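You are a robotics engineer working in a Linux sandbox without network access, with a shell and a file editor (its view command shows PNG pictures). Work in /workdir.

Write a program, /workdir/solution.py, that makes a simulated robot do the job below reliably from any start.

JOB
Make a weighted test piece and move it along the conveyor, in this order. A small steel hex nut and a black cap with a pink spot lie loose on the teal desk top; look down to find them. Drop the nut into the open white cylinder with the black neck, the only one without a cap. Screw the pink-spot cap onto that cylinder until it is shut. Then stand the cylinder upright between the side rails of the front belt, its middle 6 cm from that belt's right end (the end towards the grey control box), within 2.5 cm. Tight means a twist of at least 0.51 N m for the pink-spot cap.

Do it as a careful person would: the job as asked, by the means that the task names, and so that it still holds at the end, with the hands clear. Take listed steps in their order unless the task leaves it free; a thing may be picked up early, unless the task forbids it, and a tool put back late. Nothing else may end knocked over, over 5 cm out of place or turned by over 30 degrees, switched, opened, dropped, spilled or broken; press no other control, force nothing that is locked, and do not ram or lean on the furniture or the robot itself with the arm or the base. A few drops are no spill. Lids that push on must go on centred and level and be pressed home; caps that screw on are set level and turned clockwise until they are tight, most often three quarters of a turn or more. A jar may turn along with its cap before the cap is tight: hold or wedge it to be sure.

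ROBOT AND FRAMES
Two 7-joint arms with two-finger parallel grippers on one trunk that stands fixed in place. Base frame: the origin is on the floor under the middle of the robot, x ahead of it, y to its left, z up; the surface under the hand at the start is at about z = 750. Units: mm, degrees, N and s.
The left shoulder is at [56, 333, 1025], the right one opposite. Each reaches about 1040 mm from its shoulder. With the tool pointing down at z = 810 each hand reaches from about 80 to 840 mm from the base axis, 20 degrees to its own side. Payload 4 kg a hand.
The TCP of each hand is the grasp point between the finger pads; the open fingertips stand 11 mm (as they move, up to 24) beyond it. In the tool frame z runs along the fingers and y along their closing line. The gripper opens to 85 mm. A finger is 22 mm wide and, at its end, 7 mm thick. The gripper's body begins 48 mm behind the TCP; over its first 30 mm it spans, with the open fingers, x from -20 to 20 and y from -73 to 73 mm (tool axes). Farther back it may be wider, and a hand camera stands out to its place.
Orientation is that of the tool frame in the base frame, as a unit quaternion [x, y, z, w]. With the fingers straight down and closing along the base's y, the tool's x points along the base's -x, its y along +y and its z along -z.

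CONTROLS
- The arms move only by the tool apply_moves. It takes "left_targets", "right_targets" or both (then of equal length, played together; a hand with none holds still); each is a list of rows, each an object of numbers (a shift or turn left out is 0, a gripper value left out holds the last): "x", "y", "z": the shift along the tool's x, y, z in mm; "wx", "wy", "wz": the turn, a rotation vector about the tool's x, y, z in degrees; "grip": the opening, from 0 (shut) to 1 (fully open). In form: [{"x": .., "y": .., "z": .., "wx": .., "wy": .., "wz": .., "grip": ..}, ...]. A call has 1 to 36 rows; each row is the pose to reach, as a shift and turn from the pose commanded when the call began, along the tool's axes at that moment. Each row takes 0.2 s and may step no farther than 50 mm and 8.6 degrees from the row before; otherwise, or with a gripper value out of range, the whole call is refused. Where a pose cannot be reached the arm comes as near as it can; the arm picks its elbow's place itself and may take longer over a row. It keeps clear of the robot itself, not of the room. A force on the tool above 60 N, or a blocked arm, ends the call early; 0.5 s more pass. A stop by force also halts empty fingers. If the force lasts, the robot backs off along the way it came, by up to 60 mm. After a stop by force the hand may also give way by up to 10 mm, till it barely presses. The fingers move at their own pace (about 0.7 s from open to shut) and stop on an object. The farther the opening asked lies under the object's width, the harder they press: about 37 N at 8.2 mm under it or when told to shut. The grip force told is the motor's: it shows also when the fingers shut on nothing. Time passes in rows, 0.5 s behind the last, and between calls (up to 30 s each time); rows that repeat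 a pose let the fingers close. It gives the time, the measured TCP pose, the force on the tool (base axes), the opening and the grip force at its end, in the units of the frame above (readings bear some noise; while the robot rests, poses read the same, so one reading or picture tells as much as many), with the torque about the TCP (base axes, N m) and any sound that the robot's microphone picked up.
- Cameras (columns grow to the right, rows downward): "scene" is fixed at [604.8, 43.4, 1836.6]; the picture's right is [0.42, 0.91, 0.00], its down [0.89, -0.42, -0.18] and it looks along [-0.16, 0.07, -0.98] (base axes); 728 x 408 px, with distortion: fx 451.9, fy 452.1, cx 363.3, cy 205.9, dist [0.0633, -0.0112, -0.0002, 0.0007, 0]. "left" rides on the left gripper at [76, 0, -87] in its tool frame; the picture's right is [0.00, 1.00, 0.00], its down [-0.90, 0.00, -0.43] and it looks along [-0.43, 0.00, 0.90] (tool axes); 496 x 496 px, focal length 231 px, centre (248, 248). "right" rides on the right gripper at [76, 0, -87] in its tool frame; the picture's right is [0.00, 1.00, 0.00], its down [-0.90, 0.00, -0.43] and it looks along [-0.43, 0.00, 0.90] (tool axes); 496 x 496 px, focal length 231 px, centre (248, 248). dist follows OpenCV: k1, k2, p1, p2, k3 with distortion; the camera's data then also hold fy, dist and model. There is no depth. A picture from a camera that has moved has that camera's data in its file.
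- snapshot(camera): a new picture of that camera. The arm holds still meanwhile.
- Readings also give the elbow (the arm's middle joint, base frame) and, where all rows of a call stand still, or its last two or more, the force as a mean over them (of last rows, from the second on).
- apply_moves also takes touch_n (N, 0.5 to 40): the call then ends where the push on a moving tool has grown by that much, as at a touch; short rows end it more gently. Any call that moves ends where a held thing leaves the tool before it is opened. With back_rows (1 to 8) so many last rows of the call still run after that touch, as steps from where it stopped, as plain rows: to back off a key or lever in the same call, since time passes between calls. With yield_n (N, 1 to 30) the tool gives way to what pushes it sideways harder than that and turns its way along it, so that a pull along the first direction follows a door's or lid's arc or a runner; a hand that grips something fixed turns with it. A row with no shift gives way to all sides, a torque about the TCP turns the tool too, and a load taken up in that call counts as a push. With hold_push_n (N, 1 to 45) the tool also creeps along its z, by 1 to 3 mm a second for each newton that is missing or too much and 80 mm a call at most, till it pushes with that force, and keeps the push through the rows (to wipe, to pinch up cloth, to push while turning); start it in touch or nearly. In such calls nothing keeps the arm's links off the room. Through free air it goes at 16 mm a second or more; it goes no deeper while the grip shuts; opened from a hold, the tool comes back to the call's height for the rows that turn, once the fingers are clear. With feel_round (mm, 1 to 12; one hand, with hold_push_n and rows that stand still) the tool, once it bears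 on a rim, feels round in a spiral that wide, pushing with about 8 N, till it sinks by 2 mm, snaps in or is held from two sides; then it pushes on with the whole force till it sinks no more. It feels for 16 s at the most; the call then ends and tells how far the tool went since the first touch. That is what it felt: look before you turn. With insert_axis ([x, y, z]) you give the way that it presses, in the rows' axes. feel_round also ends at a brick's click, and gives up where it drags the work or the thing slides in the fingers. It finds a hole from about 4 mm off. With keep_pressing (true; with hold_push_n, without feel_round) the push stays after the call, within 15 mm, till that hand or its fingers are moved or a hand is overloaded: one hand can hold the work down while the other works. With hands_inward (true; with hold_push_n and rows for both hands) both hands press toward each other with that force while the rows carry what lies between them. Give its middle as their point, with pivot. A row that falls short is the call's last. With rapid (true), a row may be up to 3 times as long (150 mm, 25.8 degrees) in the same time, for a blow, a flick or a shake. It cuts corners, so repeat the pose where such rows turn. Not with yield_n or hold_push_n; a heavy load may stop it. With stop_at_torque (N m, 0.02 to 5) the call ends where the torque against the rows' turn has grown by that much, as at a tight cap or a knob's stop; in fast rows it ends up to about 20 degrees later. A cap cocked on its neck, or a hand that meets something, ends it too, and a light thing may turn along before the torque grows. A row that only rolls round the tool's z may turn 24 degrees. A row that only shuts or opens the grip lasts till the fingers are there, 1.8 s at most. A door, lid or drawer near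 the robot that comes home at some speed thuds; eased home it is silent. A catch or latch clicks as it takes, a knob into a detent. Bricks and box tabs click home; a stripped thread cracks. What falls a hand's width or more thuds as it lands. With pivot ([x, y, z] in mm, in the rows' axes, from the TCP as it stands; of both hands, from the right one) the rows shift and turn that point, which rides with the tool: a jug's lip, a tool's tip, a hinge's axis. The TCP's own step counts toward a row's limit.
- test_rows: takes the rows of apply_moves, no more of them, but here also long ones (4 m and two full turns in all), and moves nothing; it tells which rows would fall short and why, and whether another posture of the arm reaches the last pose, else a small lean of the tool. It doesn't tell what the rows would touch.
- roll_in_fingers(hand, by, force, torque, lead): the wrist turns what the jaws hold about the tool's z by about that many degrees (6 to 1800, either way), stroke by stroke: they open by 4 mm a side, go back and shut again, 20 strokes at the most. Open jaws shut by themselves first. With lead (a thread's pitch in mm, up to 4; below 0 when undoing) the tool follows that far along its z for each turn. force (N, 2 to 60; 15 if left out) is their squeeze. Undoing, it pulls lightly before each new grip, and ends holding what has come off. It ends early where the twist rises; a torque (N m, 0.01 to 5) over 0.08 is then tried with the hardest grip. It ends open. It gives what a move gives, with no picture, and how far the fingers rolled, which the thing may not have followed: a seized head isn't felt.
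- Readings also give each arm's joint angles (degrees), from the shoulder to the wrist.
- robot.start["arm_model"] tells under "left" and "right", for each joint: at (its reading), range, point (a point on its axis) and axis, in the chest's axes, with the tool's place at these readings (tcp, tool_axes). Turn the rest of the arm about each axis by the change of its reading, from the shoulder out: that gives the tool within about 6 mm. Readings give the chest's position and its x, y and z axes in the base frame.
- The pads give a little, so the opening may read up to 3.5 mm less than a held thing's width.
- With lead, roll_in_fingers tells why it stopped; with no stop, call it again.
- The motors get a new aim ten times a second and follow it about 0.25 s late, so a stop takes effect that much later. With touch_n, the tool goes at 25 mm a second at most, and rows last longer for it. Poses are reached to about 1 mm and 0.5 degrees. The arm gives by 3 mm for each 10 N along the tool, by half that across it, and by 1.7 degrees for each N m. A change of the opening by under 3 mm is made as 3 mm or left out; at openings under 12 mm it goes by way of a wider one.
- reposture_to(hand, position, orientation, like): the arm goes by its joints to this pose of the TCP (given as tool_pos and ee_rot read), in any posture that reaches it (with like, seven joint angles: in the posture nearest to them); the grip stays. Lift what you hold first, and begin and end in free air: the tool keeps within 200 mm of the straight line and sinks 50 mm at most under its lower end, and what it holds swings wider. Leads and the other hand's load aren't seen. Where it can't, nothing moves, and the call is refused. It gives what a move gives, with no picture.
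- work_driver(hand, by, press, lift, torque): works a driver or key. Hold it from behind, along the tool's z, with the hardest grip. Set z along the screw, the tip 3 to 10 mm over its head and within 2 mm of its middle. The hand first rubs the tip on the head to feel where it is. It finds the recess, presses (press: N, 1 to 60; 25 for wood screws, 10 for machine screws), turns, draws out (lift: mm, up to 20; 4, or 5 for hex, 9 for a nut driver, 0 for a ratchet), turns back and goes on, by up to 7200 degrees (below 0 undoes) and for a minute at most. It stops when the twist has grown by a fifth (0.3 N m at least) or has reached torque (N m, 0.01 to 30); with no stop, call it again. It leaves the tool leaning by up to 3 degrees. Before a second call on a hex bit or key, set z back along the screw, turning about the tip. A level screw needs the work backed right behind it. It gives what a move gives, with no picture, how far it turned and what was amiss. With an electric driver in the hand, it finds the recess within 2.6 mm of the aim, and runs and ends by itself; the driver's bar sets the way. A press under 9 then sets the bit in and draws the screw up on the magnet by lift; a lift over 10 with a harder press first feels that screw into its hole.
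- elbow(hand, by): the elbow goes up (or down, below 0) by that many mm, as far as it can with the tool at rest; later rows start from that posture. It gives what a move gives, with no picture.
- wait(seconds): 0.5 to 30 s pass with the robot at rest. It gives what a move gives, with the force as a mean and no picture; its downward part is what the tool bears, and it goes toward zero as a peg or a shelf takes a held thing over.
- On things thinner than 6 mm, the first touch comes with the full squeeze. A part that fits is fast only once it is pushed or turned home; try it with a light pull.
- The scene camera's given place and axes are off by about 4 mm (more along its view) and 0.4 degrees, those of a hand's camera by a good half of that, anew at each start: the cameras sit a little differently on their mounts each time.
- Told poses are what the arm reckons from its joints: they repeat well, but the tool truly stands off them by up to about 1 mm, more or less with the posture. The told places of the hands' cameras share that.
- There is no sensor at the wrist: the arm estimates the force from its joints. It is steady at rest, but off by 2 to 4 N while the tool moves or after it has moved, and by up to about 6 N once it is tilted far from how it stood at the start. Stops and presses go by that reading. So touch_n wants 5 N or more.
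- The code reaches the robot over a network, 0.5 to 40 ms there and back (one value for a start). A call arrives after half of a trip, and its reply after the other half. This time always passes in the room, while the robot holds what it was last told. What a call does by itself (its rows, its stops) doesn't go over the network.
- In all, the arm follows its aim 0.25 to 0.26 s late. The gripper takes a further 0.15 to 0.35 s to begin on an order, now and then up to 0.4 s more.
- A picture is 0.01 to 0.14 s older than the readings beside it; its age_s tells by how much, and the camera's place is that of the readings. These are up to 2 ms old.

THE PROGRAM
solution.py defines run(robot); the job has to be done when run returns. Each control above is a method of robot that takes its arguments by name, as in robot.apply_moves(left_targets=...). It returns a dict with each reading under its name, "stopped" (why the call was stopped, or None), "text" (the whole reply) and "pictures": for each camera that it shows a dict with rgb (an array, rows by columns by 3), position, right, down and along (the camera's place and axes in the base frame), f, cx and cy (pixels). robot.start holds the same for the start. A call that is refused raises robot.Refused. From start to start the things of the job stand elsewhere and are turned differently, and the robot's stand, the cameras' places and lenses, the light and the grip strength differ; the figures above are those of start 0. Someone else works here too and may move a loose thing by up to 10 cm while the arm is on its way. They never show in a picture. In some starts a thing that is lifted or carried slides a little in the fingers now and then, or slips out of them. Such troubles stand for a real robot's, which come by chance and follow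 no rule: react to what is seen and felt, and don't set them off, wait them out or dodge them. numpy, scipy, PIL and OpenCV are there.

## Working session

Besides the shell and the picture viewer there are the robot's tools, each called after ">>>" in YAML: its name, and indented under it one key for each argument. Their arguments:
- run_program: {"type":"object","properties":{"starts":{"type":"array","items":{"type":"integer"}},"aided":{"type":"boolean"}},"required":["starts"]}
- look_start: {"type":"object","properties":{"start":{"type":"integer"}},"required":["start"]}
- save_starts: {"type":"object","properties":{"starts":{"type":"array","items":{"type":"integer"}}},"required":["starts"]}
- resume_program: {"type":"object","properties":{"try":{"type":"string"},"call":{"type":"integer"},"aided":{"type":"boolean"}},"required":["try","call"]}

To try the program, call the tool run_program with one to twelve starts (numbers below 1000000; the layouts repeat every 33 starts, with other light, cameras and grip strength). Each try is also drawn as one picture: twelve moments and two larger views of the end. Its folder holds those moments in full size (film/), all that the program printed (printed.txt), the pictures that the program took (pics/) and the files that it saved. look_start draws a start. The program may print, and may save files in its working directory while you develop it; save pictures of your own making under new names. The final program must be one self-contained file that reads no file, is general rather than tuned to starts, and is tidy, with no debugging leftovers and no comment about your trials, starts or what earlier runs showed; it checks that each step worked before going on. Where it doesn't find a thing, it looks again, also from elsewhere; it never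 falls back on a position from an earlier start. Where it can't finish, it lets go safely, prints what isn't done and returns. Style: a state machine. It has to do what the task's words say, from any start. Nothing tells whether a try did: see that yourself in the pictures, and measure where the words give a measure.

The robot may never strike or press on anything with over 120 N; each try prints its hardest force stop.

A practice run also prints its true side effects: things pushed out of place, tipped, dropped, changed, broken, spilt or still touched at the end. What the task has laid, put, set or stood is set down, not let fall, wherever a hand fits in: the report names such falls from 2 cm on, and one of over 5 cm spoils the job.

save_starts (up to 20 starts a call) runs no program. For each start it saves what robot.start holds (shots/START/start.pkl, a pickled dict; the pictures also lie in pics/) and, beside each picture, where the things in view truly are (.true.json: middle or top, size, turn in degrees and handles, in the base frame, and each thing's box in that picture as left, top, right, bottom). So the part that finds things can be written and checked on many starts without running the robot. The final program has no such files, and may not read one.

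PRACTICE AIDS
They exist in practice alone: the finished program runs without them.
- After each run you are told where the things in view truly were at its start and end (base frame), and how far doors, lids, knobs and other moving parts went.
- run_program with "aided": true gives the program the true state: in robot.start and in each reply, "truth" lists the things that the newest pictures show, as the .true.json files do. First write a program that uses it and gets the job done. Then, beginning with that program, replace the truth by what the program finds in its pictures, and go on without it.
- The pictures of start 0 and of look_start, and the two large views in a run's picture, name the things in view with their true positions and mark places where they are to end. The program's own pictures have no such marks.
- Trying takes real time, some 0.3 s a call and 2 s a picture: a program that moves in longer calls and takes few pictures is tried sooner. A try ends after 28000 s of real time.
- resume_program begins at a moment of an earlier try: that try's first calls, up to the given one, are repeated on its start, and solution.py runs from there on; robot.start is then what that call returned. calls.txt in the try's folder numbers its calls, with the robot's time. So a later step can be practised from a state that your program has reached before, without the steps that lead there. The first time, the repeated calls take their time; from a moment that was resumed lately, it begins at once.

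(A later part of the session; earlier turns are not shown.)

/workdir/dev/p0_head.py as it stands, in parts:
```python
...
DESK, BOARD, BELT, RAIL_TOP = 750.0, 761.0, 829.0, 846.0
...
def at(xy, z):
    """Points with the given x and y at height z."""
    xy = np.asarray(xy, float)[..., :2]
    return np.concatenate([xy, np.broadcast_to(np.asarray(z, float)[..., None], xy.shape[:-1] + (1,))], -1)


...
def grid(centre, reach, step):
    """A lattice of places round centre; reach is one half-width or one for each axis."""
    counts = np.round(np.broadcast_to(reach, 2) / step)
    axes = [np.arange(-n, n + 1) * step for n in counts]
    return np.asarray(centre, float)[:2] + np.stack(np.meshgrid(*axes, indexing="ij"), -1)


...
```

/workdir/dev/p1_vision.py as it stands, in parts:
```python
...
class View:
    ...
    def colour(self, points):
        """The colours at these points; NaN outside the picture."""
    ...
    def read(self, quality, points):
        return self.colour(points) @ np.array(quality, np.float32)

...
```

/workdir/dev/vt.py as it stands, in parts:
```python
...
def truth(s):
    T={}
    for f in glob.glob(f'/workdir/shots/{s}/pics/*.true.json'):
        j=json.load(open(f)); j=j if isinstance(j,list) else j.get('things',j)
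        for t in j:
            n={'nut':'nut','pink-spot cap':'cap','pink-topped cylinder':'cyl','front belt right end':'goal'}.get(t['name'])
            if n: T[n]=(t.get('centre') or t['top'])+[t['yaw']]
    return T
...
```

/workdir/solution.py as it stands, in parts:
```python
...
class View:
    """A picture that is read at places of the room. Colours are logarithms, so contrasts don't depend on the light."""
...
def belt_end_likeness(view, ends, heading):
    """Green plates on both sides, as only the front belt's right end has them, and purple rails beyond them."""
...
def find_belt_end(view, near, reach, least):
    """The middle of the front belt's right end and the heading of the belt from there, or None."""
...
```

>>> run_program:
  starts: [34,35,37,39,41,45,48,53,69,71]

```text
start 34: the program ran to its end; ended at 217 s after 122 calls; force stops 0; side effects: none; picture: runs/034_start34/film.png
truly, at the start (base frame, mm): nut middle [282.0, -227.0, 754.0], turned 32.0 degrees; pink-topped cylinder middle [650.0, 289.0, 864.0], turned -90.0 degrees; front belt right end top [648.0, -130.0, 829.0], turned -90.0 degrees
truly, at the end (base frame, mm): pink-topped cylinder middle [650.0, -127.0, 864.0], turned -114.0 degrees; front belt right end top [648.0, -130.0, 829.0], turned -90.0 degrees; pink-spot cap middle [650.0, -127.0, 896.0], turned 90.0 degrees; front drive wheel middle [640.0, -166.0, 801.0], turned to 0.0 degrees (shut 0.0, open 360.0); sensor lead middle [634.0, -178.0, 759.0]; control lead middle [729.0, -187.0, 788.0]; speed table note middle [569.0, -271.0, 751.0], its own corners [[516.0, -221.0, 750.0], [516.0, -321.0, 750.0], [621.0, -321.0, 750.0], [621.0, -221.0, 750.0]], 100% lying open; pin note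 middle [661.0, -261.0, 750.0], its own corners [[637.0, -220.0, 750.0], [656.0, -308.0, 750.0], [686.0, -301.0, 750.0], [667.0, -213.0, 750.0]], 100% lying open; wiring list middle [807.0, -256.0, 750.0], turned -87.0 degrees; rear drive wheel middle [893.0, -154.0, 801.0], turned to 0.0 degrees (shut 0.0, open 360.0); front idler wheel middle [641.0, 309.0, 801.0], turned to 0.0 degrees (shut 0.0, open 360.0); mains cord middle [725.0, -428.0, 757.0]; black laptop middle [803.0, -428.0, 760.0], turned -80.0 degrees; laptop lid middle [936.0, -405.0, 885.0], turned to 100.9 degrees (shut 0.0, open 135.0); sealed antistatic sachet middle [936.0, -254.0, 753.0], turned -81.0 degrees
truly, parts that move: front drive wheel turns from 0 (shut) to 360 (open) degrees: 0 at the start, 0 to 0 on the way, 0 at the end; front belt selector turns from -45 (shut) to 45 (open) degrees: 0 at the start, 0 to 0 on the way, 0 at the end; rear drive wheel turns from 0 (shut) to 360 (open) degrees: 0 at the start, 0 to 0 on the way, 0 at the end; rear belt selector turns from -45 (shut) to 45 (open) degrees: 0 at the start, 0 to 0 on the way, 0 at the end; jog button slides from 0 (shut) to 3 (open) mm: -0 at the start, -0 to -0 on the way, -0 at the end; laptop lid turns from 0 (shut) to 135 (open) degrees: 100.9 at the start, 100.9 to 100.9 on the way, 100.9 at the end; power switch turns from -11 (shut) to 11 (open) degrees: 11 at the start, 11 to 11 on the way, 11 at the end; speed dial turns from 0 (shut) to 180 (open) degrees: 90 at the start, 90 to 90 on the way, 90 at the end
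The cap is tight, at 0.82 N m.
The test piece is made and stands at the belt's right end.

start 35: the program ran to its end; ended at 176 s after 110 calls; force stops 0; side effects: none; picture: runs/034_start35/film.png
truly, at the start (base frame, mm): nut middle [358.0, -343.0, 754.0], turned 16.0 degrees; pink-topped cylinder middle [600.0, 289.0, 864.0], turned -90.0 degrees; front belt right end top [598.0, -130.0, 829.0], turned -90.0 degrees; front drive wheel middle [590.0, -166.0, 801.0], turned to 0.0 degrees (shut 0.0, open 360.0); pink-spot cap middle [420.0, -70.0, 756.0], turned -90.0 degrees; front belt selector middle [496.0, -372.0, 802.0], turned to 0.0 degrees (shut -45.0, open 45.0); sensor lead middle [584.0, -178.0, 759.0]; speed table note middle [519.0, -271.0, 751.0], its own corners [[466.0, -221.0, 750.0], [466.0, -321.0, 750.0], [571.0, -321.0, 750.0], [571.0, -221.0, 750.0]], 100% lying open; power switch middle [559.0, -360.0, 796.0], turned to 11.0 degrees (shut -11.0, open 11.0); control lead middle [679.0, -187.0, 788.0]; rear belt selector middle [496.0, -438.0, 802.0], turned to 0.0 degrees (shut -45.0, open 45.0); pin note middle [611.0, -261.0, 750.0], its own corners [[587.0, -220.0, 750.0], [606.0, -308.0, 750.0], [636.0, -301.0, 750.0], [617.0, -213.0, 750.0]], 100% lying open
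truly, at the end (base frame, mm): nut middle [358.0, -343.0, 754.0], turned 16.0 degrees; pink-topped cylinder middle [600.0, 289.0, 864.0], turned -90.0 degrees; front belt right end top [598.0, -130.0, 829.0], turned -90.0 degrees; blue-spot cap middle [511.0, -667.0, 821.0], turned -90.0 degrees; mode dial middle [496.0, -569.0, 802.0], turned to 0.0 degrees (shut 0.0, open 60.0); green-spot cap middle [511.0, -739.0, 821.0], turned -40.0 degrees; emergency stop button middle [558.0, -571.0, 819.0], slid to 0.0 (shut 0.0, open 6.0); speed dial middle [496.0, -504.0, 802.0], turned to 90.0 degrees (shut 0.0, open 180.0); yellow-spot cap middle [579.0, -667.0, 821.0], turned 10.0 degrees; blue-topped cylinder middle [511.0, -667.0, 789.0], turned -90.0 degrees; orange-spot cap middle [579.0, -739.0, 821.0], turned 60.0 degrees; green-topped cylinder middle [511.0, -739.0, 789.0], turned -40.0 degrees; reset button middle [559.0, -520.0, 794.0], slid to -0.0 (shut 0.0, open 3.0); rear belt selector middle [496.0, -438.0, 802.0], turned to 0.0 degrees (shut -45.0, open 45.0); yellow-topped cylinder middle [579.0, -667.0, 789.0], turned 10.0 degrees; jog button middle [559.0, -485.0, 794.0], slid to -0.0 (shut 0.0, open 3.0)
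truly, parts that move: front drive wheel turns from 0 (shut) to 360 (open) degrees: 0 at the start, 0 to 0 on the way, 0 at the end; front belt selector turns from -45 (shut) to 45 (open) degrees: 0 at the start, 0 to 0 on the way, 0 at the end; power switch turns from -11 (shut) to 11 (open) degrees: 11 at the start, 11 to 11 on the way, 11 at the end; rear belt selector turns from -45 (shut) to 45 (open) degrees: 0 at the start, 0 to 0 on the way, 0 at the end; jog button slides from 0 (shut) to 3 (open) mm: -0 at the start, -0 to -0 on the way, -0 at the end; speed dial turns from 0 (shut) to 180 (open) degrees: 90 at the start, 90 to 90 on the way, 90 at the end; reset button slides from 0 (shut) to 3 (open) mm: -0 at the start, -0 to -0 on the way, -0 at the end; laptop lid turns from 0 (shut) to 135 (open) degrees: 100.9 at the start, 100.9 to 100.9 on the way, 100.9 at the end
Trouble while finding the belt's end: it isn't in sight.
Trouble while finding the belt's end: it isn't in sight.
Trouble while finding the belt's end: it isn't in sight.
Not done: drop the nut into the cylinder; screw the cap on; stand the cylinder at the belt's end.

start 37: the program ran to its end; ended at 266 s after 151 calls; force stops 0; side effects: none; picture: runs/034_start37/film.png
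truly, at the start (base frame, mm): nut middle [382.0, -247.0, 754.0], turned 92.0 degrees; pink-topped cylinder middle [600.0, 289.0, 864.0], turned -90.0 degrees; front belt right end top [598.0, -130.0, 829.0], turned -90.0 degrees; front idler wheel middle [591.0, 309.0, 801.0], turned to 0.0 degrees (shut 0.0, open 360.0); pink-spot cap middle [420.0, -70.0, 756.0], turned -90.0 degrees; front drive wheel middle [590.0, -166.0, 801.0], turned to 0.0 degrees (shut 0.0, open 360.0)
truly, at the end (base frame, mm): nut middle [593.0, -128.0, 837.0], turned 143.0 degrees; pink-topped cylinder middle [599.0, -128.0, 864.0], turned 121.0 degrees; front belt right end top [598.0, -130.0, 829.0], turned -90.0 degrees; pink-spot cap middle [599.0, -128.0, 896.0], turned -61.0 degrees; front drive wheel middle [590.0, -166.0, 801.0], turned to 0.0 degrees (shut 0.0, open 360.0); sensor lead middle [584.0, -178.0, 759.0]; control lead middle [679.0, -187.0, 788.0]; speed table note middle [519.0, -271.0, 751.0], its own corners [[466.0, -221.0, 750.0], [466.0, -321.0, 750.0], [571.0, -321.0, 750.0], [571.0, -221.0, 750.0]], 100% lying open; pin note middle [611.0, -261.0, 750.0], its own corners [[587.0, -220.0, 750.0], [606.0, -308.0, 750.0], [636.0, -301.0, 750.0], [617.0, -213.0, 750.0]], 100% lying open; front idler wheel middle [591.0, 309.0, 801.0], turned to 0.0 degrees (shut 0.0, open 360.0); wiring list middle [757.0, -256.0, 750.0], turned -87.0 degrees; rear drive wheel middle [843.0, -154.0, 801.0], turned to 0.0 degrees (shut 0.0, open 360.0); mains cord middle [675.0, -428.0, 757.0]; black laptop middle [753.0, -428.0, 760.0], turned -80.0 degrees; laptop lid middle [886.0, -404.0, 885.0], turned to 100.9 degrees (shut 0.0, open 135.0); sealed antistatic sachet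 middle [886.0, -254.0, 753.0], turned -81.0 degrees
truly, parts that move: front idler wheel turns from 0 (shut) to 360 (open) degrees: 0 at the start, 0 to 0 on the way, 0 at the end; front drive wheel turns from 0 (shut) to 360 (open) degrees: 0 at the start, 0 to 0 on the way, 0 at the end; power switch turns from -11 (shut) to 11 (open) degrees: 11 at the start, 11 to 11 on the way, 11 at the end; front belt selector turns from -45 (shut) to 45 (open) degrees: 0 at the start, 0 to 0 on the way, 0 at the end; rear belt selector turns from -45 (shut) to 45 (open) degrees: 0 at the start, 0 to 0 on the way, 0 at the end; laptop lid turns from 0 (shut) to 135 (open) degrees: 100.9 at the start, 100.9 to 100.9 on the way, 100.9 at the end; jog button slides from 0 (shut) to 3 (open) mm: -0 at the start, -0 to -0 on the way, -0 at the end; rear drive wheel turns from 0 (shut) to 360 (open) degrees: 0 at the start, 0 to 0 on the way, 0 at the end
Trouble while bringing to the cylinder: stopped in row 10 (left hand): the held thing left the tool; the commanded pose is now the measured one.
The cap is tight, at 1.05 N m.
The test piece is made and stands at the belt's right end.

start 39: the program ran to its end; ended at 214 s after 116 calls; force stops 0; side effects: none; picture: runs/034_start39/film.png
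truly, at the start (base frame, mm): nut middle [446.0, -112.0, 754.0], turned 92.0 degrees; pink-topped cylinder middle [600.0, 289.0, 864.0], turned -90.0 degrees; front belt right end top [598.0, -130.0, 829.0], turned -90.0 degrees; pink-spot cap middle [420.0, -70.0, 756.0], turned -90.0 degrees; front drive wheel middle [590.0, -166.0, 801.0], turned to 0.0 degrees (shut 0.0, open 360.0)
truly, at the end (base frame, mm): nut middle [595.0, -129.0, 837.0], turned 117.0 degrees; pink-topped cylinder middle [595.0, -128.0, 864.0], turned -113.0 degrees; front belt right end top [598.0, -130.0, 829.0], turned -90.0 degrees; pink-spot cap middle [595.0, -128.0, 896.0], turned 56.0 degrees; front drive wheel middle [590.0, -166.0, 801.0], turned to 0.0 degrees (shut 0.0, open 360.0); sensor lead middle [584.0, -178.0, 759.0]; control lead middle [679.0, -187.0, 788.0]; speed table note middle [519.0, -271.0, 751.0], its own corners [[466.0, -221.0, 750.0], [466.0, -321.0, 750.0], [571.0, -321.0, 750.0], [571.0, -221.0, 750.0]], 100% lying open; pin note middle [611.0, -261.0, 750.0], its own corners [[587.0, -220.0, 750.0], [606.0, -308.0, 750.0], [636.0, -301.0, 750.0], [617.0, -213.0, 750.0]], 100% lying open; front idler wheel middle [591.0, 309.0, 801.0], turned to 0.0 degrees (shut 0.0, open 360.0); wiring list middle [757.0, -256.0, 750.0], turned -87.0 degrees; rear drive wheel middle [843.0, -154.0, 801.0], turned to 0.0 degrees (shut 0.0, open 360.0); jog button middle [559.0, -485.0, 794.0], slid to -0.0 (shut 0.0, open 3.0); mains cord middle [675.0, -428.0, 757.0]; speed dial middle [496.0, -504.0, 802.0], turned to 90.0 degrees (shut 0.0, open 180.0); black laptop middle [753.0, -428.0, 760.0], turned -80.0 degrees
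truly, parts that move: front drive wheel turns from 0 (shut) to 360 (open) degrees: 0 at the start, 0 to 0 on the way, 0 at the end; power switch turns from -11 (shut) to 11 (open) degrees: 11 at the start, 11 to 11 on the way, 11 at the end; front belt selector turns from -45 (shut) to 45 (open) degrees: 0 at the start, 0 to 0 on the way, 0 at the end; rear belt selector turns from -45 (shut) to 45 (open) degrees: 0 at the start, 0 to 0 on the way, 0 at the end; jog button slides from 0 (shut) to 3 (open) mm: -0 at the start, -0 to -0 on the way, -0 at the end; laptop lid turns from 0 (shut) to 135 (open) degrees: 100.9 at the start, 100.9 to 100.9 on the way, 100.9 at the end; rear drive wheel turns from 0 (shut) to 360 (open) degrees: 0 at the start, 0 to 0 on the way, 0 at the end; emergency stop button slides from 0 (shut) to 6 (open) mm: 0 at the start, 0 to 0 on the way, 0 at the end
The cap is tight, at 1.05 N m.
The test piece is made and stands at the belt's right end.

start 41: the program ran to its end; ended at 244 s after 147 calls; force stops 0; side effects: none; picture: runs/034_start41/film.png
truly, at the start (base frame, mm): nut middle [397.0, -319.0, 754.0], turned 42.0 degrees; pink-topped cylinder middle [600.0, 289.0, 864.0], turned -90.0 degrees; front belt right end top [598.0, -130.0, 829.0], turned -90.0 degrees; pink-spot cap middle [420.0, -70.0, 756.0], turned -90.0 degrees
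truly, at the end (base frame, mm): nut middle [597.0, -130.0, 837.0], turned 122.0 degrees; pink-topped cylinder middle [597.0, -127.0, 864.0], turned -115.0 degrees; front belt right end top [598.0, -130.0, 829.0], turned -90.0 degrees; pink-spot cap middle [597.0, -127.0, 896.0], turned 50.0 degrees; front drive wheel middle [590.0, -166.0, 801.0], turned to 0.0 degrees (shut 0.0, open 360.0); sensor lead middle [584.0, -178.0, 759.0]; control lead middle [679.0, -187.0, 788.0]; speed table note middle [519.0, -271.0, 751.0], its own corners [[466.0, -221.0, 750.0], [466.0, -321.0, 750.0], [571.0, -321.0, 750.0], [571.0, -221.0, 750.0]], 100% lying open; power switch middle [559.0, -360.0, 796.0], turned to 11.0 degrees (shut -11.0, open 11.0); pin note middle [611.0, -261.0, 750.0], its own corners [[587.0, -220.0, 750.0], [606.0, -308.0, 750.0], [636.0, -301.0, 750.0], [617.0, -213.0, 750.0]], 100% lying open; front belt selector middle [496.0, -372.0, 802.0], turned to 0.0 degrees (shut -45.0, open 45.0); rear belt selector middle [496.0, -438.0, 802.0], turned to 0.0 degrees (shut -45.0, open 45.0); front idler wheel middle [591.0, 309.0, 801.0], turned to 0.0 degrees (shut 0.0, open 360.0); wiring list middle [757.0, -256.0, 750.0], turned -87.0 degrees; rear drive wheel middle [843.0, -154.0, 801.0], turned to 0.0 degrees (shut 0.0, open 360.0); mains cord middle [675.0, -428.0, 757.0]
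truly, parts that move: front drive wheel turns from 0 (shut) to 360 (open) degrees: 0 at the start, 0 to 0 on the way, 0 at the end; power switch turns from -11 (shut) to 11 (open) degrees: 11 at the start, 11 to 11 on the way, 11 at the end; front belt selector turns from -45 (shut) to 45 (open) degrees: 0 at the start, 0 to 0 on the way, 0 at the end; rear drive wheel turns from 0 (shut) to 360 (open) degrees: 0 at the start, 0 to 0 on the way, 0 at the end; rear belt selector turns from -45 (shut) to 45 (open) degrees: 0 at the start, 0 to 0 on the way, 0 at the end; jog button slides from 0 (shut) to 3 (open) mm: -0 at the start, -0 to -0 on the way, -0 at the end; rear idler wheel turns from 0 (shut) to 360 (open) degrees: 0 at the start, 0 to 0 on the way, 0 at the end; front idler wheel turns from 0 (shut) to 360 (open) degrees: 0 at the start, 0 to 0 on the way, 0 at the end
The cap is tight, at 1.05 N m.
The test piece is made and stands at the belt's right end.

start 45: the program ran to its end; ended at 275 s after 156 calls; force stops 0; side effects: none; picture: runs/034_start45/film.png
truly, at the start (base frame, mm): nut middle [428.0, -327.0, 754.0], turned 95.0 degrees; pink-topped cylinder middle [600.0, 289.0, 864.0], turned -90.0 degrees; front belt right end top [598.0, -130.0, 829.0], turned -90.0 degrees; front drive wheel middle [590.0, -166.0, 801.0], turned to 0.0 degrees (shut 0.0, open 360.0); pink-spot cap middle [420.0, -70.0, 756.0], turned -90.0 degrees; sensor lead middle [584.0, -178.0, 759.0]; speed table note middle [519.0, -271.0, 751.0], its own corners [[466.0, -221.0, 750.0], [466.0, -321.0, 750.0], [571.0, -321.0, 750.0], [571.0, -221.0, 750.0]], 100% lying open; control lead middle [679.0, -187.0, 788.0]; front belt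 selector middle [496.0, -372.0, 802.0], turned to 0.0 degrees (shut -45.0, open 45.0); power switch middle [559.0, -360.0, 796.0], turned to 11.0 degrees (shut -11.0, open 11.0); pin note middle [611.0, -261.0, 750.0], its own corners [[587.0, -220.0, 750.0], [606.0, -308.0, 750.0], [636.0, -301.0, 750.0], [617.0, -213.0, 750.0]], 100% lying open
truly, at the end (base frame, mm): nut middle [601.0, -127.0, 841.0], turned 19.0 degrees; pink-topped cylinder middle [601.0, -126.0, 864.0], turned 155.0 degrees; front belt right end top [598.0, -130.0, 829.0], turned -90.0 degrees; pink-spot cap middle [601.0, -126.0, 896.0], turned -21.0 degrees; front drive wheel middle [590.0, -166.0, 801.0], turned to 0.0 degrees (shut 0.0, open 360.0); sensor lead middle [584.0, -178.0, 759.0]; control lead middle [679.0, -187.0, 788.0]; power switch middle [559.0, -360.0, 796.0], turned to 11.0 degrees (shut -11.0, open 11.0); speed table note middle [519.0, -271.0, 751.0], its own corners [[466.0, -221.0, 750.0], [466.0, -321.0, 750.0], [571.0, -321.0, 750.0], [571.0, -221.0, 750.0]], 100% lying open; pin note middle [611.0, -261.0, 750.0], its own corners [[587.0, -220.0, 750.0], [606.0, -308.0, 750.0], [636.0, -301.0, 750.0], [617.0, -213.0, 750.0]], 100% lying open; front belt selector middle [496.0, -372.0, 802.0], turned to 0.0 degrees (shut -45.0, open 45.0); rear belt selector middle [496.0, -438.0, 802.0], turned to 0.0 degrees (shut -45.0, open 45.0); front idler wheel middle [591.0, 309.0, 801.0], turned to 0.0 degrees (shut 0.0, open 360.0); wiring list middle [757.0, -256.0, 750.0], turned -87.0 degrees; rear drive wheel middle [843.0, -154.0, 801.0], turned to 0.0 degrees (shut 0.0, open 360.0); jog button middle [559.0, -485.0, 794.0], slid to -0.0 (shut 0.0, open 3.0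)
truly, parts that move: front drive wheel turns from 0 (shut) to 360 (open) degrees: 0 at the start, 0 to 0 on the way, 0 at the end; front belt selector turns from -45 (shut) to 45 (open) degrees: 0 at the start, 0 to 0 on the way, 0 at the end; power switch turns from -11 (shut) to 11 (open) degrees: 11 at the start, 11 to 11 on the way, 11 at the end; front idler wheel turns from 0 (shut) to 360 (open) degrees: 0 at the start, 0 to 0 on the way, 0 at the end; rear drive wheel turns from 0 (shut) to 360 (open) degrees: 0 at the start, 0 to 0 on the way, 0 at the end; rear belt selector turns from -45 (shut) to 45 (open) degrees: 0 at the start, 0 to 0 on the way, 0 at the end; mode dial turns from 0 (shut) to 60 (open) degrees: 0 at the start, 0 to 0 on the way, 0 at the end; emergency stop button slides from 0 (shut) to 6 (open) mm: 0 at the start, 0 to 0 on the way, 0 at the end
The cap is tight, at 1.05 N m.
The test piece is made and stands at the belt's right end.

start 48: the program ran to its end; ended at 366 s after 220 calls; force stops 0; side effects: none; picture: runs/034_start48/film.png
truly, at the start (base frame, mm): nut middle [436.0, 49.0, 754.0], turned -167.0 degrees; pink-topped cylinder middle [650.0, 339.0, 864.0], turned -90.0 degrees; front belt right end top [648.0, -80.0, 829.0], turned -90.0 degrees; pink-spot cap middle [470.0, -20.0, 756.0], turned -90.0 degrees; front drive wheel middle [640.0, -116.0, 801.0], turned to 0.0 degrees (shut 0.0, open 360.0); sensor lead middle [634.0, -128.0, 759.0]; speed table note middle [569.0, -221.0, 751.0], its own corners [[516.0, -171.0, 750.0], [516.0, -271.0, 750.0], [621.0, -271.0, 750.0], [621.0, -171.0, 750.0]], 100% lying open; front belt selector middle [546.0, -322.0, 802.0], turned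 to 0.0 degrees (shut -45.0, open 45.0)
truly, at the end (base frame, mm): nut middle [650.0, -77.0, 837.0], turned 152.0 degrees; pink-topped cylinder middle [650.0, -77.0, 864.0], turned 157.0 degrees; front belt right end top [648.0, -80.0, 829.0], turned -90.0 degrees; pink-spot cap middle [650.0, -77.0, 896.0], turned -42.0 degrees; front drive wheel middle [640.0, -116.0, 801.0], turned to 0.0 degrees (shut 0.0, open 360.0); sensor lead middle [634.0, -128.0, 759.0]; control lead middle [729.0, -137.0, 788.0]; speed table note middle [569.0, -221.0, 751.0], its own corners [[516.0, -171.0, 750.0], [516.0, -271.0, 750.0], [621.0, -271.0, 750.0], [621.0, -171.0, 750.0]], 100% lying open; pin note middle [661.0, -211.0, 750.0], its own corners [[637.0, -170.0, 750.0], [656.0, -258.0, 750.0], [686.0, -251.0, 750.0], [667.0, -163.0, 750.0]], 100% lying open; front belt selector middle [546.0, -322.0, 802.0], turned to 0.0 degrees (shut -45.0, open 45.0); rear belt selector middle [546.0, -388.0, 802.0], turned to 0.0 degrees (shut -45.0, open 45.0); wiring list middle [807.0, -206.0, 750.0], turned -87.0 degrees; front idler wheel middle [641.0, 359.0, 801.0], turned to 0.0 degrees (shut 0.0, open 360.0); rear drive wheel middle [893.0, -104.0, 801.0], turned to 0.0 degrees (shut 0.0, open 360.0); jog button middle [609.0, -435.0, 794.0], slid to -0.0 (shut 0.0, open 3.0); mains cord middle [725.0, -378.0, 757.0]
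truly, parts that move: front drive wheel turns from 0 (shut) to 360 (open) degrees: 0 at the start, 0 to 0 on the way, 0 at the end; front belt selector turns from -45 (shut) to 45 (open) degrees: 0 at the start, 0 to 0 on the way, 0 at the end; front idler wheel turns from 0 (shut) to 360 (open) degrees: 0 at the start, 0 to 0 on the way, 0 at the end; power switch turns from -11 (shut) to 11 (open) degrees: 11 at the start, 11 to 11 on the way, 11 at the end; rear belt selector turns from -45 (shut) to 45 (open) degrees: 0 at the start, 0 to 0 on the way, 0 at the end; jog button slides from 0 (shut) to 3 (open) mm: -0 at the start, -0 to -0 on the way, -0 at the end; rear drive wheel turns from 0 (shut) to 360 (open) degrees: 0 at the start, 0 to 0 on the way, 0 at the end; mode dial turns from 0 (shut) to 60 (open) degrees: 0 at the start, 0 to 0 on the way, 0 at the end
Trouble while aiming at the neck: the nut has slid in the fingers.
Trouble while aiming at the neck: the cap has slid in the fingers.
Trouble while aiming at the neck: the cap has slid in the fingers.
Trouble while aiming at the neck: the cap has slid in the fingers.
The cap is tight, at 0.88 N m.
The test piece is made and stands at the belt's right end.

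start 53: the program ran to its end; ended at 252 s after 143 calls; force stops 0; side effects: none; picture: runs/034_start53/film.png
truly, at the start (base frame, mm): nut middle [411.0, -468.0, 754.0], turned -96.0 degrees; pink-topped cylinder middle [600.0, 239.0, 864.0], turned -90.0 degrees; front belt right end top [598.0, -180.0, 829.0], turned -90.0 degrees; front idler wheel middle [591.0, 259.0, 801.0], turned to 0.0 degrees (shut 0.0, open 360.0); pink-spot cap middle [420.0, -120.0, 756.0], turned -90.0 degrees; front drive wheel middle [590.0, -216.0, 801.0], turned to 0.0 degrees (shut 0.0, open 360.0)
truly, at the end (base frame, mm): nut middle [594.0, -178.0, 837.0], turned -4.0 degrees; pink-topped cylinder middle [599.0, -175.0, 864.0], turned -112.0 degrees; front belt right end top [598.0, -180.0, 829.0], turned -90.0 degrees; pink-spot cap middle [599.0, -175.0, 896.0], turned 62.0 degrees; front drive wheel middle [590.0, -216.0, 801.0], turned to 0.0 degrees (shut 0.0, open 360.0); sensor lead middle [584.0, -228.0, 759.0]; control lead middle [679.0, -237.0, 788.0]; speed table note middle [519.0, -321.0, 751.0], its own corners [[466.0, -271.0, 750.0], [466.0, -371.0, 750.0], [571.0, -371.0, 750.0], [571.0, -271.0, 750.0]], 100% lying open; power switch middle [559.0, -410.0, 796.0], turned to 11.0 degrees (shut -11.0, open 11.0); pin note middle [611.0, -311.0, 750.0], its own corners [[587.0, -270.0, 750.0], [606.0, -358.0, 750.0], [636.0, -351.0, 750.0], [617.0, -263.0, 750.0]], 100% lying open; front belt selector middle [496.0, -422.0, 802.0], turned to 0.0 degrees (shut -45.0, open 45.0); rear belt selector middle [496.0, -488.0, 802.0], turned to 0.0 degrees (shut -45.0, open 45.0); wiring list middle [757.0, -306.0, 750.0], turned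 -87.0 degrees; rear drive wheel middle [843.0, -204.0, 801.0], turned to 0.0 degrees (shut 0.0, open 360.0); front idler wheel middle [591.0, 259.0, 801.0], turned to 0.0 degrees (shut 0.0, open 360.0); mains cord middle [674.0, -478.0, 757.0]
truly, parts that move: front idler wheel turns from 0 (shut) to 360 (open) degrees: 0 at the start, 0 to 0 on the way, 0 at the end; front drive wheel turns from 0 (shut) to 360 (open) degrees: 0 at the start, 0 to 0 on the way, 0 at the end; power switch turns from -11 (shut) to 11 (open) degrees: 11 at the start, 11 to 11 on the way, 11 at the end; front belt selector turns from -45 (shut) to 45 (open) degrees: 0 at the start, 0 to 0 on the way, 0 at the end; rear drive wheel turns from 0 (shut) to 360 (open) degrees: 0 at the start, 0 to 0 on the way, 0 at the end; rear belt selector turns from -45 (shut) to 45 (open) degrees: 0 at the start, 0 to 0 on the way, 0 at the end; jog button slides from 0 (shut) to 3 (open) mm: -0 at the start, -0 to -0 on the way, -0 at the end; speed dial turns from 0 (shut) to 180 (open) degrees: 90 at the start, 90 to 90 on the way, 90 at the end
The cap is tight, at 0.89 N m.
The test piece is made and stands at the belt's right end.

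start 69: the program ran to its end; ended at 212 s after 124 calls; force stops 0; side effects: none; picture: runs/034_start69/film.png
truly, at the start (base frame, mm): nut middle [436.0, -128.0, 754.0], turned -87.0 degrees; pink-topped cylinder middle [600.0, 289.0, 864.0], turned -90.0 degrees; front belt right end top [598.0, -130.0, 829.0], turned -90.0 degrees; pink-spot cap middle [420.0, -70.0, 756.0], turned -90.0 degrees; front drive wheel middle [590.0, -166.0, 801.0], turned to 0.0 degrees (shut 0.0, open 360.0)
truly, at the end (base frame, mm): nut middle [602.0, -127.0, 837.0], turned 68.0 degrees; pink-topped cylinder middle [601.0, -127.0, 864.0], turned -112.0 degrees; front belt right end top [598.0, -130.0, 829.0], turned -90.0 degrees; pink-spot cap middle [601.0, -127.0, 896.0], turned 63.0 degrees; front drive wheel middle [590.0, -166.0, 801.0], turned to 0.0 degrees (shut 0.0, open 360.0); sensor lead middle [584.0, -178.0, 759.0]; control lead middle [679.0, -187.0, 788.0]; speed table note middle [519.0, -271.0, 751.0], its own corners [[466.0, -221.0, 750.0], [466.0, -321.0, 750.0], [571.0, -321.0, 750.0], [571.0, -221.0, 750.0]], 100% lying open; pin note middle [611.0, -261.0, 750.0], its own corners [[587.0, -220.0, 750.0], [606.0, -308.0, 750.0], [636.0, -301.0, 750.0], [617.0, -213.0, 750.0]], 100% lying open; wiring list middle [757.0, -256.0, 750.0], turned -87.0 degrees; front idler wheel middle [591.0, 309.0, 801.0], turned to 0.0 degrees (shut 0.0, open 360.0); rear drive wheel middle [843.0, -154.0, 801.0], turned to 0.0 degrees (shut 0.0, open 360.0); jog button middle [559.0, -485.0, 794.0], slid to -0.0 (shut 0.0, open 3.0); mains cord middle [675.0, -428.0, 757.0]; speed dial middle [496.0, -504.0, 802.0], turned to 90.0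 degrees (shut 0.0, open 180.0); reset button middle [559.0, -520.0, 794.0], slid to -0.0 (shut 0.0, open 3.0)
truly, parts that move: front drive wheel turns from 0 (shut) to 360 (open) degrees: 0 at the start, 0 to 0 on the way, 0 at the end; power switch turns from -11 (shut) to 11 (open) degrees: 11 at the start, 11 to 11 on the way, 11 at the end; front belt selector turns from -45 (shut) to 45 (open) degrees: 0 at the start, 0 to 0 on the way, 0 at the end; rear belt selector turns from -45 (shut) to 45 (open) degrees: 0 at the start, 0 to 0 on the way, 0 at the end; jog button slides from 0 (shut) to 3 (open) mm: -0 at the start, -0 to -0 on the way, -0 at the end; laptop lid turns from 0 (shut) to 135 (open) degrees: 100.9 at the start, 100.9 to 100.9 on the way, 100.9 at the end; rear drive wheel turns from 0 (shut) to 360 (open) degrees: 0 at the start, 0 to 0 on the way, 0 at the end; emergency stop button slides from 0 (shut) to 6 (open) mm: 0 at the start, 0 to 0 on the way, 0 at the end
The cap is tight, at 0.84 N m.
The test piece is made and stands at the belt's right end.

start 71: the program ran to its end; ended at 263 s after 158 calls; force stops 0; side effects: none; picture: runs/034_start71/film.png
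truly, at the start (base frame, mm): nut middle [361.0, -228.0, 754.0], turned -61.0 degrees; pink-topped cylinder middle [699.0, 289.0, 864.0], turned -90.0 degrees; front belt right end top [698.0, -130.0, 829.0], turned -90.0 degrees; pink-spot cap middle [520.0, -70.0, 756.0], turned -90.0 degrees
truly, at the end (base frame, mm): nut middle [704.0, -128.0, 837.0], turned 68.0 degrees; pink-topped cylinder middle [701.0, -128.0, 864.0], turned -114.0 degrees; front belt right end top [698.0, -130.0, 829.0], turned -90.0 degrees; pink-spot cap middle [701.0, -128.0, 896.0], turned 42.0 degrees; front drive wheel middle [691.0, -166.0, 801.0], turned to 0.0 degrees (shut 0.0, open 360.0); sensor lead middle [684.0, -178.0, 759.0]; control lead middle [779.0, -187.0, 788.0]; power switch middle [659.0, -360.0, 796.0], turned to 11.0 degrees (shut -11.0, open 11.0); speed table note middle [619.0, -271.0, 751.0], its own corners [[567.0, -221.0, 750.0], [566.0, -321.0, 750.0], [671.0, -321.0, 750.0], [672.0, -221.0, 750.0]], 100% lying open; pin note middle [712.0, -261.0, 750.0], its own corners [[687.0, -220.0, 750.0], [706.0, -308.0, 750.0], [736.0, -301.0, 750.0], [717.0, -213.0, 750.0]], 100% lying open; front belt selector middle [596.0, -372.0, 802.0], turned to 0.0 degrees (shut -45.0, open 45.0); wiring list middle [857.0, -255.0, 750.0], turned -87.0 degrees; rear drive wheel middle [943.0, -154.0, 801.0], turned to 0.0 degrees (shut 0.0, open 360.0); mains cord middle [775.0, -428.0, 757.0]; front idler wheel middle [691.0, 309.0, 801.0], turned to 0.0 degrees (shut 0.0, open 360.0); black laptop middle [853.0, -428.0, 760.0], turned -80.0 degrees
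truly, parts that move: front idler wheel turns from 0 (shut) to 360 (open) degrees: 0 at the start, 0 to 0 on the way, 0 at the end; front drive wheel turns from 0 (shut) to 360 (open) degrees: 0 at the start, 0 to 0 on the way, 0 at the end; power switch turns from -11 (shut) to 11 (open) degrees: 11 at the start, 11 to 11 on the way, 11 at the end; front belt selector turns from -45 (shut) to 45 (open) degrees: 0 at the start, 0 to 0 on the way, 0 at the end; rear belt selector turns from -45 (shut) to 45 (open) degrees: 0 at the start, 0 to 0 on the way, 0 at the end; jog button slides from 0 (shut) to 3 (open) mm: -0 at the start, -0 to -0 on the way, -0 at the end; speed dial turns from 0 (shut) to 180 (open) degrees: 90 at the start, 90 to 90 on the way, 90 at the end; laptop lid turns from 0 (shut) to 135 (open) degrees: 100.9 at the start, 100.9 to 100.9 on the way, 100.9 at the end
Trouble while bringing to the cylinder: stopped in row 1 (left hand): the held thing left the tool; the commanded pose is now the measured one.
Trouble while aiming at the neck: the nut has slid in the fingers.
The cap is tight, at 0.96 N m.
The test piece is made and stands at the belt's right end.
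```

```bash
cd /workdir && ls runs/034_start35/pics | head -40; head -50 runs/034_start35/calls.txt | tr '\n' ';'; cat runs/034_start35/pics/$(ls runs/034_start35/pics | grep json | sed -n 4p); cat dev/mont.py; ls dev shots | head -100
```

```text
000_left.json
000_left.png
000_right.json
000_right.png
000_scene.json
000_scene.png
006_right.json
006_right.png
011_right.json
011_right.png
013_right.json
013_right.png
016_right.json
016_right.png
018_right.json
018_right.png
022_right.json
022_right.png
025_right.json
025_right.png
029_right.json
029_right.png
032_right.json
032_right.png
035_right.json
035_right.png
038_right.json
038_right.png
042_right.json
042_right.png
045_right.json
045_right.png
049_right.json
049_right.png
055_right.json
055_right.png
060_right.json
060_right.png
064_right.json
064_right.png
1 8.8 s reposture_to;2 18.1 s reposture_to;3 20.1 s apply_moves;4 20.1 s snapshot;5 22.0 s apply_moves;6 26.1 s reposture_to;7 28.0 s apply_moves;8 28.1 s snapshot;9 30.5 s apply_moves;10 30.5 s snapshot;11 31.7 s apply_moves;12 31.8 s snapshot;13 34.0 s apply_moves;14 34.0 s snapshot;15 35.1 s apply_moves;16 38.4 s reposture_to;17 38.4 s snapshot;18 40.3 s reposture_to;19 42.2 s apply_moves;20 42.2 s snapshot;21 43.2 s apply_moves;22 47.0 s reposture_to;23 47.0 s snapshot;24 49.0 s reposture_to;25 51.2 s apply_moves;26 51.2 s snapshot;27 53.7 s apply_moves;28 53.7 s snapshot;29 54.9 s apply_moves;30 56.2 s reposture_to;31 56.2 s snapshot;32 58.5 s reposture_to;33 60.4 s apply_moves;34 60.5 s snapshot;35 61.5 s apply_moves;36 65.4 s reposture_to;37 65.4 s snapshot;38 67.6 s reposture_to;39 69.6 s apply_moves;40 69.6 s snapshot;41 71.9 s apply_moves;42 75.3 s reposture_to;43 77.2 s apply_moves;44 77.2 s snapshot;45 79.0 s apply_moves;46 83.1 s reposture_to;47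 85.1 s apply_moves;48 85.1 s snapshot;49 86.2 s apply_moves;50 89.9 s reposture_to;{"position": [520.4, -156.2, 1038.5], "right": [-0.5932, -0.8051, 0.0088], "down": [-0.7256, 0.5392, 0.4275], "along": [-0.3489, 0.2472, -0.904], "f": 230.8, "cx": 248.0, "cy": 248.0, "age_s": 0.113}import sys
from PIL import Image
# usage: mont.py out cols scale files...
out,cols,sc=sys.argv[1],int(sys.argv[2]),float(sys.argv[3])
ims=[Image.open(f).convert('RGB') for f in sys.argv[4:]]
ims=[i.resize((int(i.width*sc),int(i.height*sc)),Image.LANCZOS) for i in ims]
w=max(i.width for i in ims);h=max(i.height for i in ims)
W=Image.new('RGB',(w*cols,h*((len(ims)+cols-1)//cols)))
for k,i in enumerate(ims): W.paste(i,((k%cols)*w,(k//cols)*h))
W.save(out)
dev:
base.py
build.sh
cam.py
clean_v1.py
clean_v2.py
ed.py
kin.py
lg.py
mont.py
motion.py
p0_head.py
p1_vision.py
p2_hand.py
p3_job.py
p9_spy.py
proto.py
show.sh
sum.py
t1.py
t2.py
t3.py
t_capfit.py
t_cyl.py
t_edge.py
t_fit.py
t_leads.py
t_new.py
tw.py
vt.py
x_drop.py
x_fall.py
x_fault.py
x_probe.py
x_tight.py

shots:
0
1
10
11
12
13
14
15
16
17
18
19
2
20
21
22
23
24
25
26
27
28
29
3
30
31
32
4
5
6
7
8
9
```

```bash
cd /workdir && P=runs/034_start35/pics; python3 dev/mont.py /tmp/m.png 3 1 $P/000_right.png $P/006_right.png $P/011_right.png $P/013_right.png $P/016_right.png $P/018_right.png; cat dev/vt.py; cat > dev/t_belt.py <<'EOF'
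import sys,glob,json,numpy as np,cv2
sys.path.insert(0,'/workdir')
from solution import *
def load(f):
    d=json.load(open(f[:-4]+'.json')); d['rgb']=cv2.imread(f)[...,::-1]; return d
if __name__=='__main__':
  for f in sorted(glob.glob('/workdir/runs/034_start35/pics/*.png'))[:16]:
    v=View(load(f)); r=find_belt_end(v,(600,-188),40,0.0)
    print(f[-13:],r, r and round(float(belt_end_likeness(v,r[0],r[1])),2))
EOF
python3 dev/t_belt.py
```

```text
import sys,glob,json,time; sys.path.insert(0,'/workdir/dev')
from cam import load,project,plane,Image
exec(open('/workdir/dev/p0_head.py').read()); exec(open('/workdir/dev/p1_vision.py').read())
np.set_printoptions(precision=2,suppress=True,linewidth=200)
def truth(s):
    T={}
    for f in glob.glob(f'/workdir/shots/{s}/pics/*.true.json'):
        j=json.load(open(f)); j=j if isinstance(j,list) else j.get('things',j)
        for t in j:
            n={'nut':'nut','pink-spot cap':'cap','pink-topped cylinder':'cyl','front belt right end':'goal'}.get(t['name'])
            if n: T[n]=(t.get('centre') or t['top'])+[t['yaw']]
    return T
def pics(pat): 
    for f in sorted(glob.glob(pat+'.png')): yield f[:-4],load(f[:-4])
/000_left.png (array([ 593.3, -190.7]), np.float64(89.0)) 0.27
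000_right.png (array([ 589.6, -189.4]), np.float64(89.0)) 0.32
000_scene.png (array([ 599.6, -195.9]), np.float64(90.0)) 0.46
006_right.png (array([ 583.5, -179.8]), np.float64(84.0)) 0.21
011_right.png (array([ 598.9, -190.5]), np.float64(91.0)) 0.38
013_right.png (array([ 600.2, -189.5]), np.float64(91.0)) 0.37
016_right.png (array([ 599.4, -190.6]), np.float64(90.0)) 0.35
018_right.png (array([ 601.2, -184.4]), np.float64(91.0)) 0.22
022_right.png (array([ 600. , -189.9]), np.float64(91.0)) 0.32
025_right.png (array([ 596.7, -189.8]), np.float64(90.0)) 0.35
029_right.png (array([ 601.9, -195.3]), np.float64(93.0)) 0.26
032_right.png (array([ 598.7, -190.7]), np.float64(91.0)) 0.39
035_right.png (array([ 600.6, -189.6]), np.float64(91.0)) 0.3
038_right.png (array([ 593.3, -189.7]), np.float64(89.0)) 0.24
042_right.png (array([ 594. , -150.1]), np.float64(90.0)) 0.21
045_right.png (array([ 602.3, -193.4]), np.float64(92.0)) 0.34
```

View /tmp/m.png

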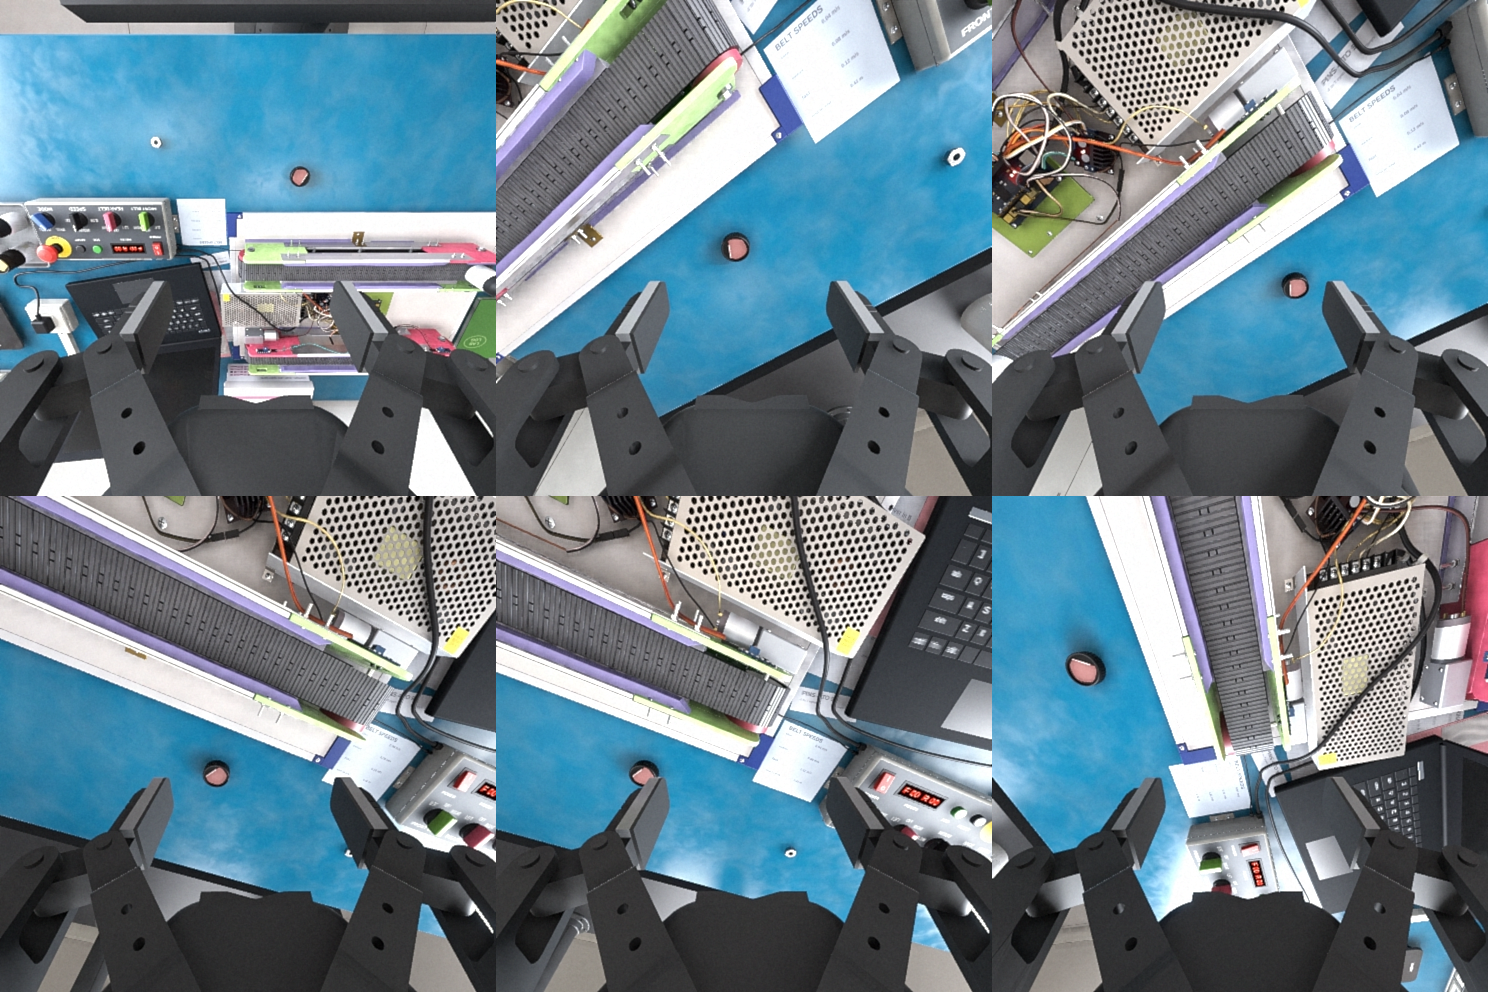

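>>> save_starts:
  starts: [1000,1001,1002,1003,1004,1005,1006,1007,1008,1009,1010,1011,1012,1013,1014,1015,1016,1017,1018,1019]

```text
shots/1000: start.pkl, pics/000_scene.true.json, pics/000_right.true.json, pics/000_left.true.json
shots/1001: start.pkl, pics/000_scene.true.json, pics/000_right.true.json, pics/000_left.true.json
shots/1002: start.pkl, pics/000_scene.true.json, pics/000_right.true.json, pics/000_left.true.json
shots/1003: start.pkl, pics/000_scene.true.json, pics/000_right.true.json, pics/000_left.true.json
shots/1004: start.pkl, pics/000_scene.true.json, pics/000_right.true.json, pics/000_left.true.json
shots/1005: start.pkl, pics/000_scene.true.json, pics/000_right.true.json, pics/000_left.true.json
shots/1006: start.pkl, pics/000_scene.true.json, pics/000_right.true.json, pics/000_left.true.json
shots/1007: start.pkl, pics/000_scene.true.json, pics/000_right.true.json, pics/000_left.true.json
shots/1008: start.pkl, pics/000_scene.true.json, pics/000_right.true.json, pics/000_left.true.json
shots/1009: start.pkl, pics/000_scene.true.json, pics/000_right.true.json, pics/000_left.true.json
shots/1010: start.pkl, pics/000_scene.true.json, pics/000_right.true.json, pics/000_left.true.json
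shots/1011: start.pkl, pics/000_scene.true.json, pics/000_right.true.json, pics/000_left.true.json
shots/1012: start.pkl, pics/000_scene.true.json, pics/000_right.true.json, pics/000_left.true.json
shots/1013: start.pkl, pics/000_scene.true.json, pics/000_right.true.json, pics/000_left.true.json
shots/1014: start.pkl, pics/000_scene.true.json, pics/000_right.true.json, pics/000_left.true.json
shots/1015: start.pkl, pics/000_scene.true.json, pics/000_right.true.json, pics/000_left.true.json
shots/1016: start.pkl, pics/000_scene.true.json, pics/000_right.true.json, pics/000_left.true.json
shots/1017: start.pkl, pics/000_scene.true.json, pics/000_right.true.json, pics/000_left.true.json
shots/1018: start.pkl, pics/000_scene.true.json, pics/000_right.true.json, pics/000_left.true.json
shots/1019: start.pkl, pics/000_scene.true.json, pics/000_right.true.json, pics/000_left.true.json
```

>>> save_starts:
  starts: [1020,1021,1022,1023,1024,1025,1026,1027,1028,1029,1030,1031,1032,1033,1034,1035,1036,1037,1038,35]

```text
shots/1020: start.pkl, pics/000_scene.true.json, pics/000_right.true.json, pics/000_left.true.json
shots/1021: start.pkl, pics/000_scene.true.json, pics/000_right.true.json, pics/000_left.true.json
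shots/1022: start.pkl, pics/000_scene.true.json, pics/000_right.true.json, pics/000_left.true.json
shots/1023: start.pkl, pics/000_scene.true.json, pics/000_right.true.json, pics/000_left.true.json
shots/1024: start.pkl, pics/000_scene.true.json, pics/000_right.true.json, pics/000_left.true.json
shots/1025: start.pkl, pics/000_scene.true.json, pics/000_right.true.json, pics/000_left.true.json
shots/1026: start.pkl, pics/000_scene.true.json, pics/000_right.true.json, pics/000_left.true.json
shots/1027: start.pkl, pics/000_scene.true.json, pics/000_right.true.json, pics/000_left.true.json
shots/1028: start.pkl, pics/000_scene.true.json, pics/000_right.true.json, pics/000_left.true.json
shots/1029: start.pkl, pics/000_scene.true.json, pics/000_right.true.json, pics/000_left.true.json
shots/1030: start.pkl, pics/000_scene.true.json, pics/000_right.true.json, pics/000_left.true.json
shots/1031: start.pkl, pics/000_scene.true.json, pics/000_right.true.json, pics/000_left.true.json
shots/1032: start.pkl, pics/000_scene.true.json, pics/000_right.true.json, pics/000_left.true.json
shots/1033: start.pkl, pics/000_scene.true.json, pics/000_right.true.json, pics/000_left.true.json
shots/1034: start.pkl, pics/000_scene.true.json, pics/000_right.true.json, pics/000_left.true.json
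shots/1035: start.pkl, pics/000_scene.true.json, pics/000_right.true.json, pics/000_left.true.json
shots/1036: start.pkl, pics/000_scene.true.json, pics/000_right.true.json, pics/000_left.true.json
shots/1037: start.pkl, pics/000_scene.true.json, pics/000_right.true.json, pics/000_left.true.json
shots/1038: start.pkl, pics/000_scene.true.json, pics/000_right.true.json, pics/000_left.true.json
shots/35: start.pkl, pics/000_scene.true.json, pics/000_right.true.json, pics/000_left.true.json
```

```bash
cd /workdir && cat > dev/t_expo.py <<'EOF'
exec(open('/workdir/dev/vt.py').read())
import pickle,os
rows=[]
for s in sorted(map(int,os.listdir('/workdir/shots'))):
    T=truth(s); st=pickle.load(open(f'/workdir/shots/{s}/start.pkl','rb'))
    g=np.array(T['goal'][:2]); r=[s]
    for cam in ('left','right','scene'):
        v=View(st['pictures'][cam])
        c=np.exp(np.nanmedian(v.colour(at(grid(g+(-220,120),(70,250),5).reshape(-1,2),DESK)),0))-25
        b=np.exp(np.nanmedian(v.colour(at(grid(g+(-80,150),(10,150),2).reshape(-1,2),BOARD)),0))-25
        rgb=st['pictures'][cam]['rgb']
        r+=[*c.round().astype(int),int(np.nan_to_num(b.mean())),int(1000*(rgb.min(-1)>=245).mean())]
    rows.append(r)
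R=np.array(rows); np.save('/tmp/expo.npy',R)
for k,n in ((1,'left'),(6,'right'),(11,'scene')):
    o=R[np.argsort(R[:,k+2])]
    print(n,'pcts',np.percentile(R[:,k+2],[0,10,25,50,75,90,100]))
    for r in list(o[:5])+list(o[-7:]): print('  ',r[0],r[k:k+5])
print(R[R[:,0]==35])
EOF
python3 dev/t_expo.py; ls runs | wc -l; ls runs/*/d0[0-3]_find_belt_right.png | wc -l
```

```text
left pcts [122.  140.  147.  158.  176.  184.8 237. ]
   1037 [ 50  99 122 175   0]
   1009 [ 46 102 133 188   0]
   1028 [ 45 104 134 186   0]
   1000 [ 55 113 137 199  10]
   1006 [ 45 100 137 182   0]
   20 [ 79 153 186 250  34]
   7 [ 66 145 188 247  36]
   1001 [ 85 157 192 245  21]
   23 [ 86 160 193 254  40]
   35 [ 80 155 201 251  27]
   1033 [ 72 165 209 254  92]
   1022 [ 94 180 237 254  49]
right pcts [127.  136.2 148.  157.  171.  182.4 208. ]
   1006 [ 43  94 127 177   0]
   1000 [ 49 105 127 188   0]
   1037 [ 53 101 127 174   0]
   1015 [ 45 107 133 194   0]
   5 [ 40 104 134 194   0]
   1031 [ 58 140 184 243  40]
   2 [ 63 141 185 249  22]
   1038 [ 63 149 189 251  57]
   23 [ 92 164 192 254  51]
   32 [ 70 154 196 251  27]
   35 [ 68 159 202 254  72]
   1001 [ 68 169 208 254  53]
scene pcts [116.  128.  136.  144.  153.  161.6 176. ]
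   1034 [ 50  95 116 175   0]
   16 [ 39  94 117 180   0]
   1037 [ 43  97 122 178   1]
   2 [ 42  97 124 190   0]
   11 [ 47  98 125 186   0]
   23 [ 76 136 162 227  25]
   0 [ 48 123 164 233  17]
   1024 [ 63 131 168 222  32]
   28 [ 54 134 171 231   0]
   1033 [ 44 131 175 231  23]
   7 [ 62 131 176 232  14]
   1014 [ 87 143 176 226  15]
[[ 35  80 155 201 251  27  68 159 202 254  72  62 123 162 224  44]]
91
222
```

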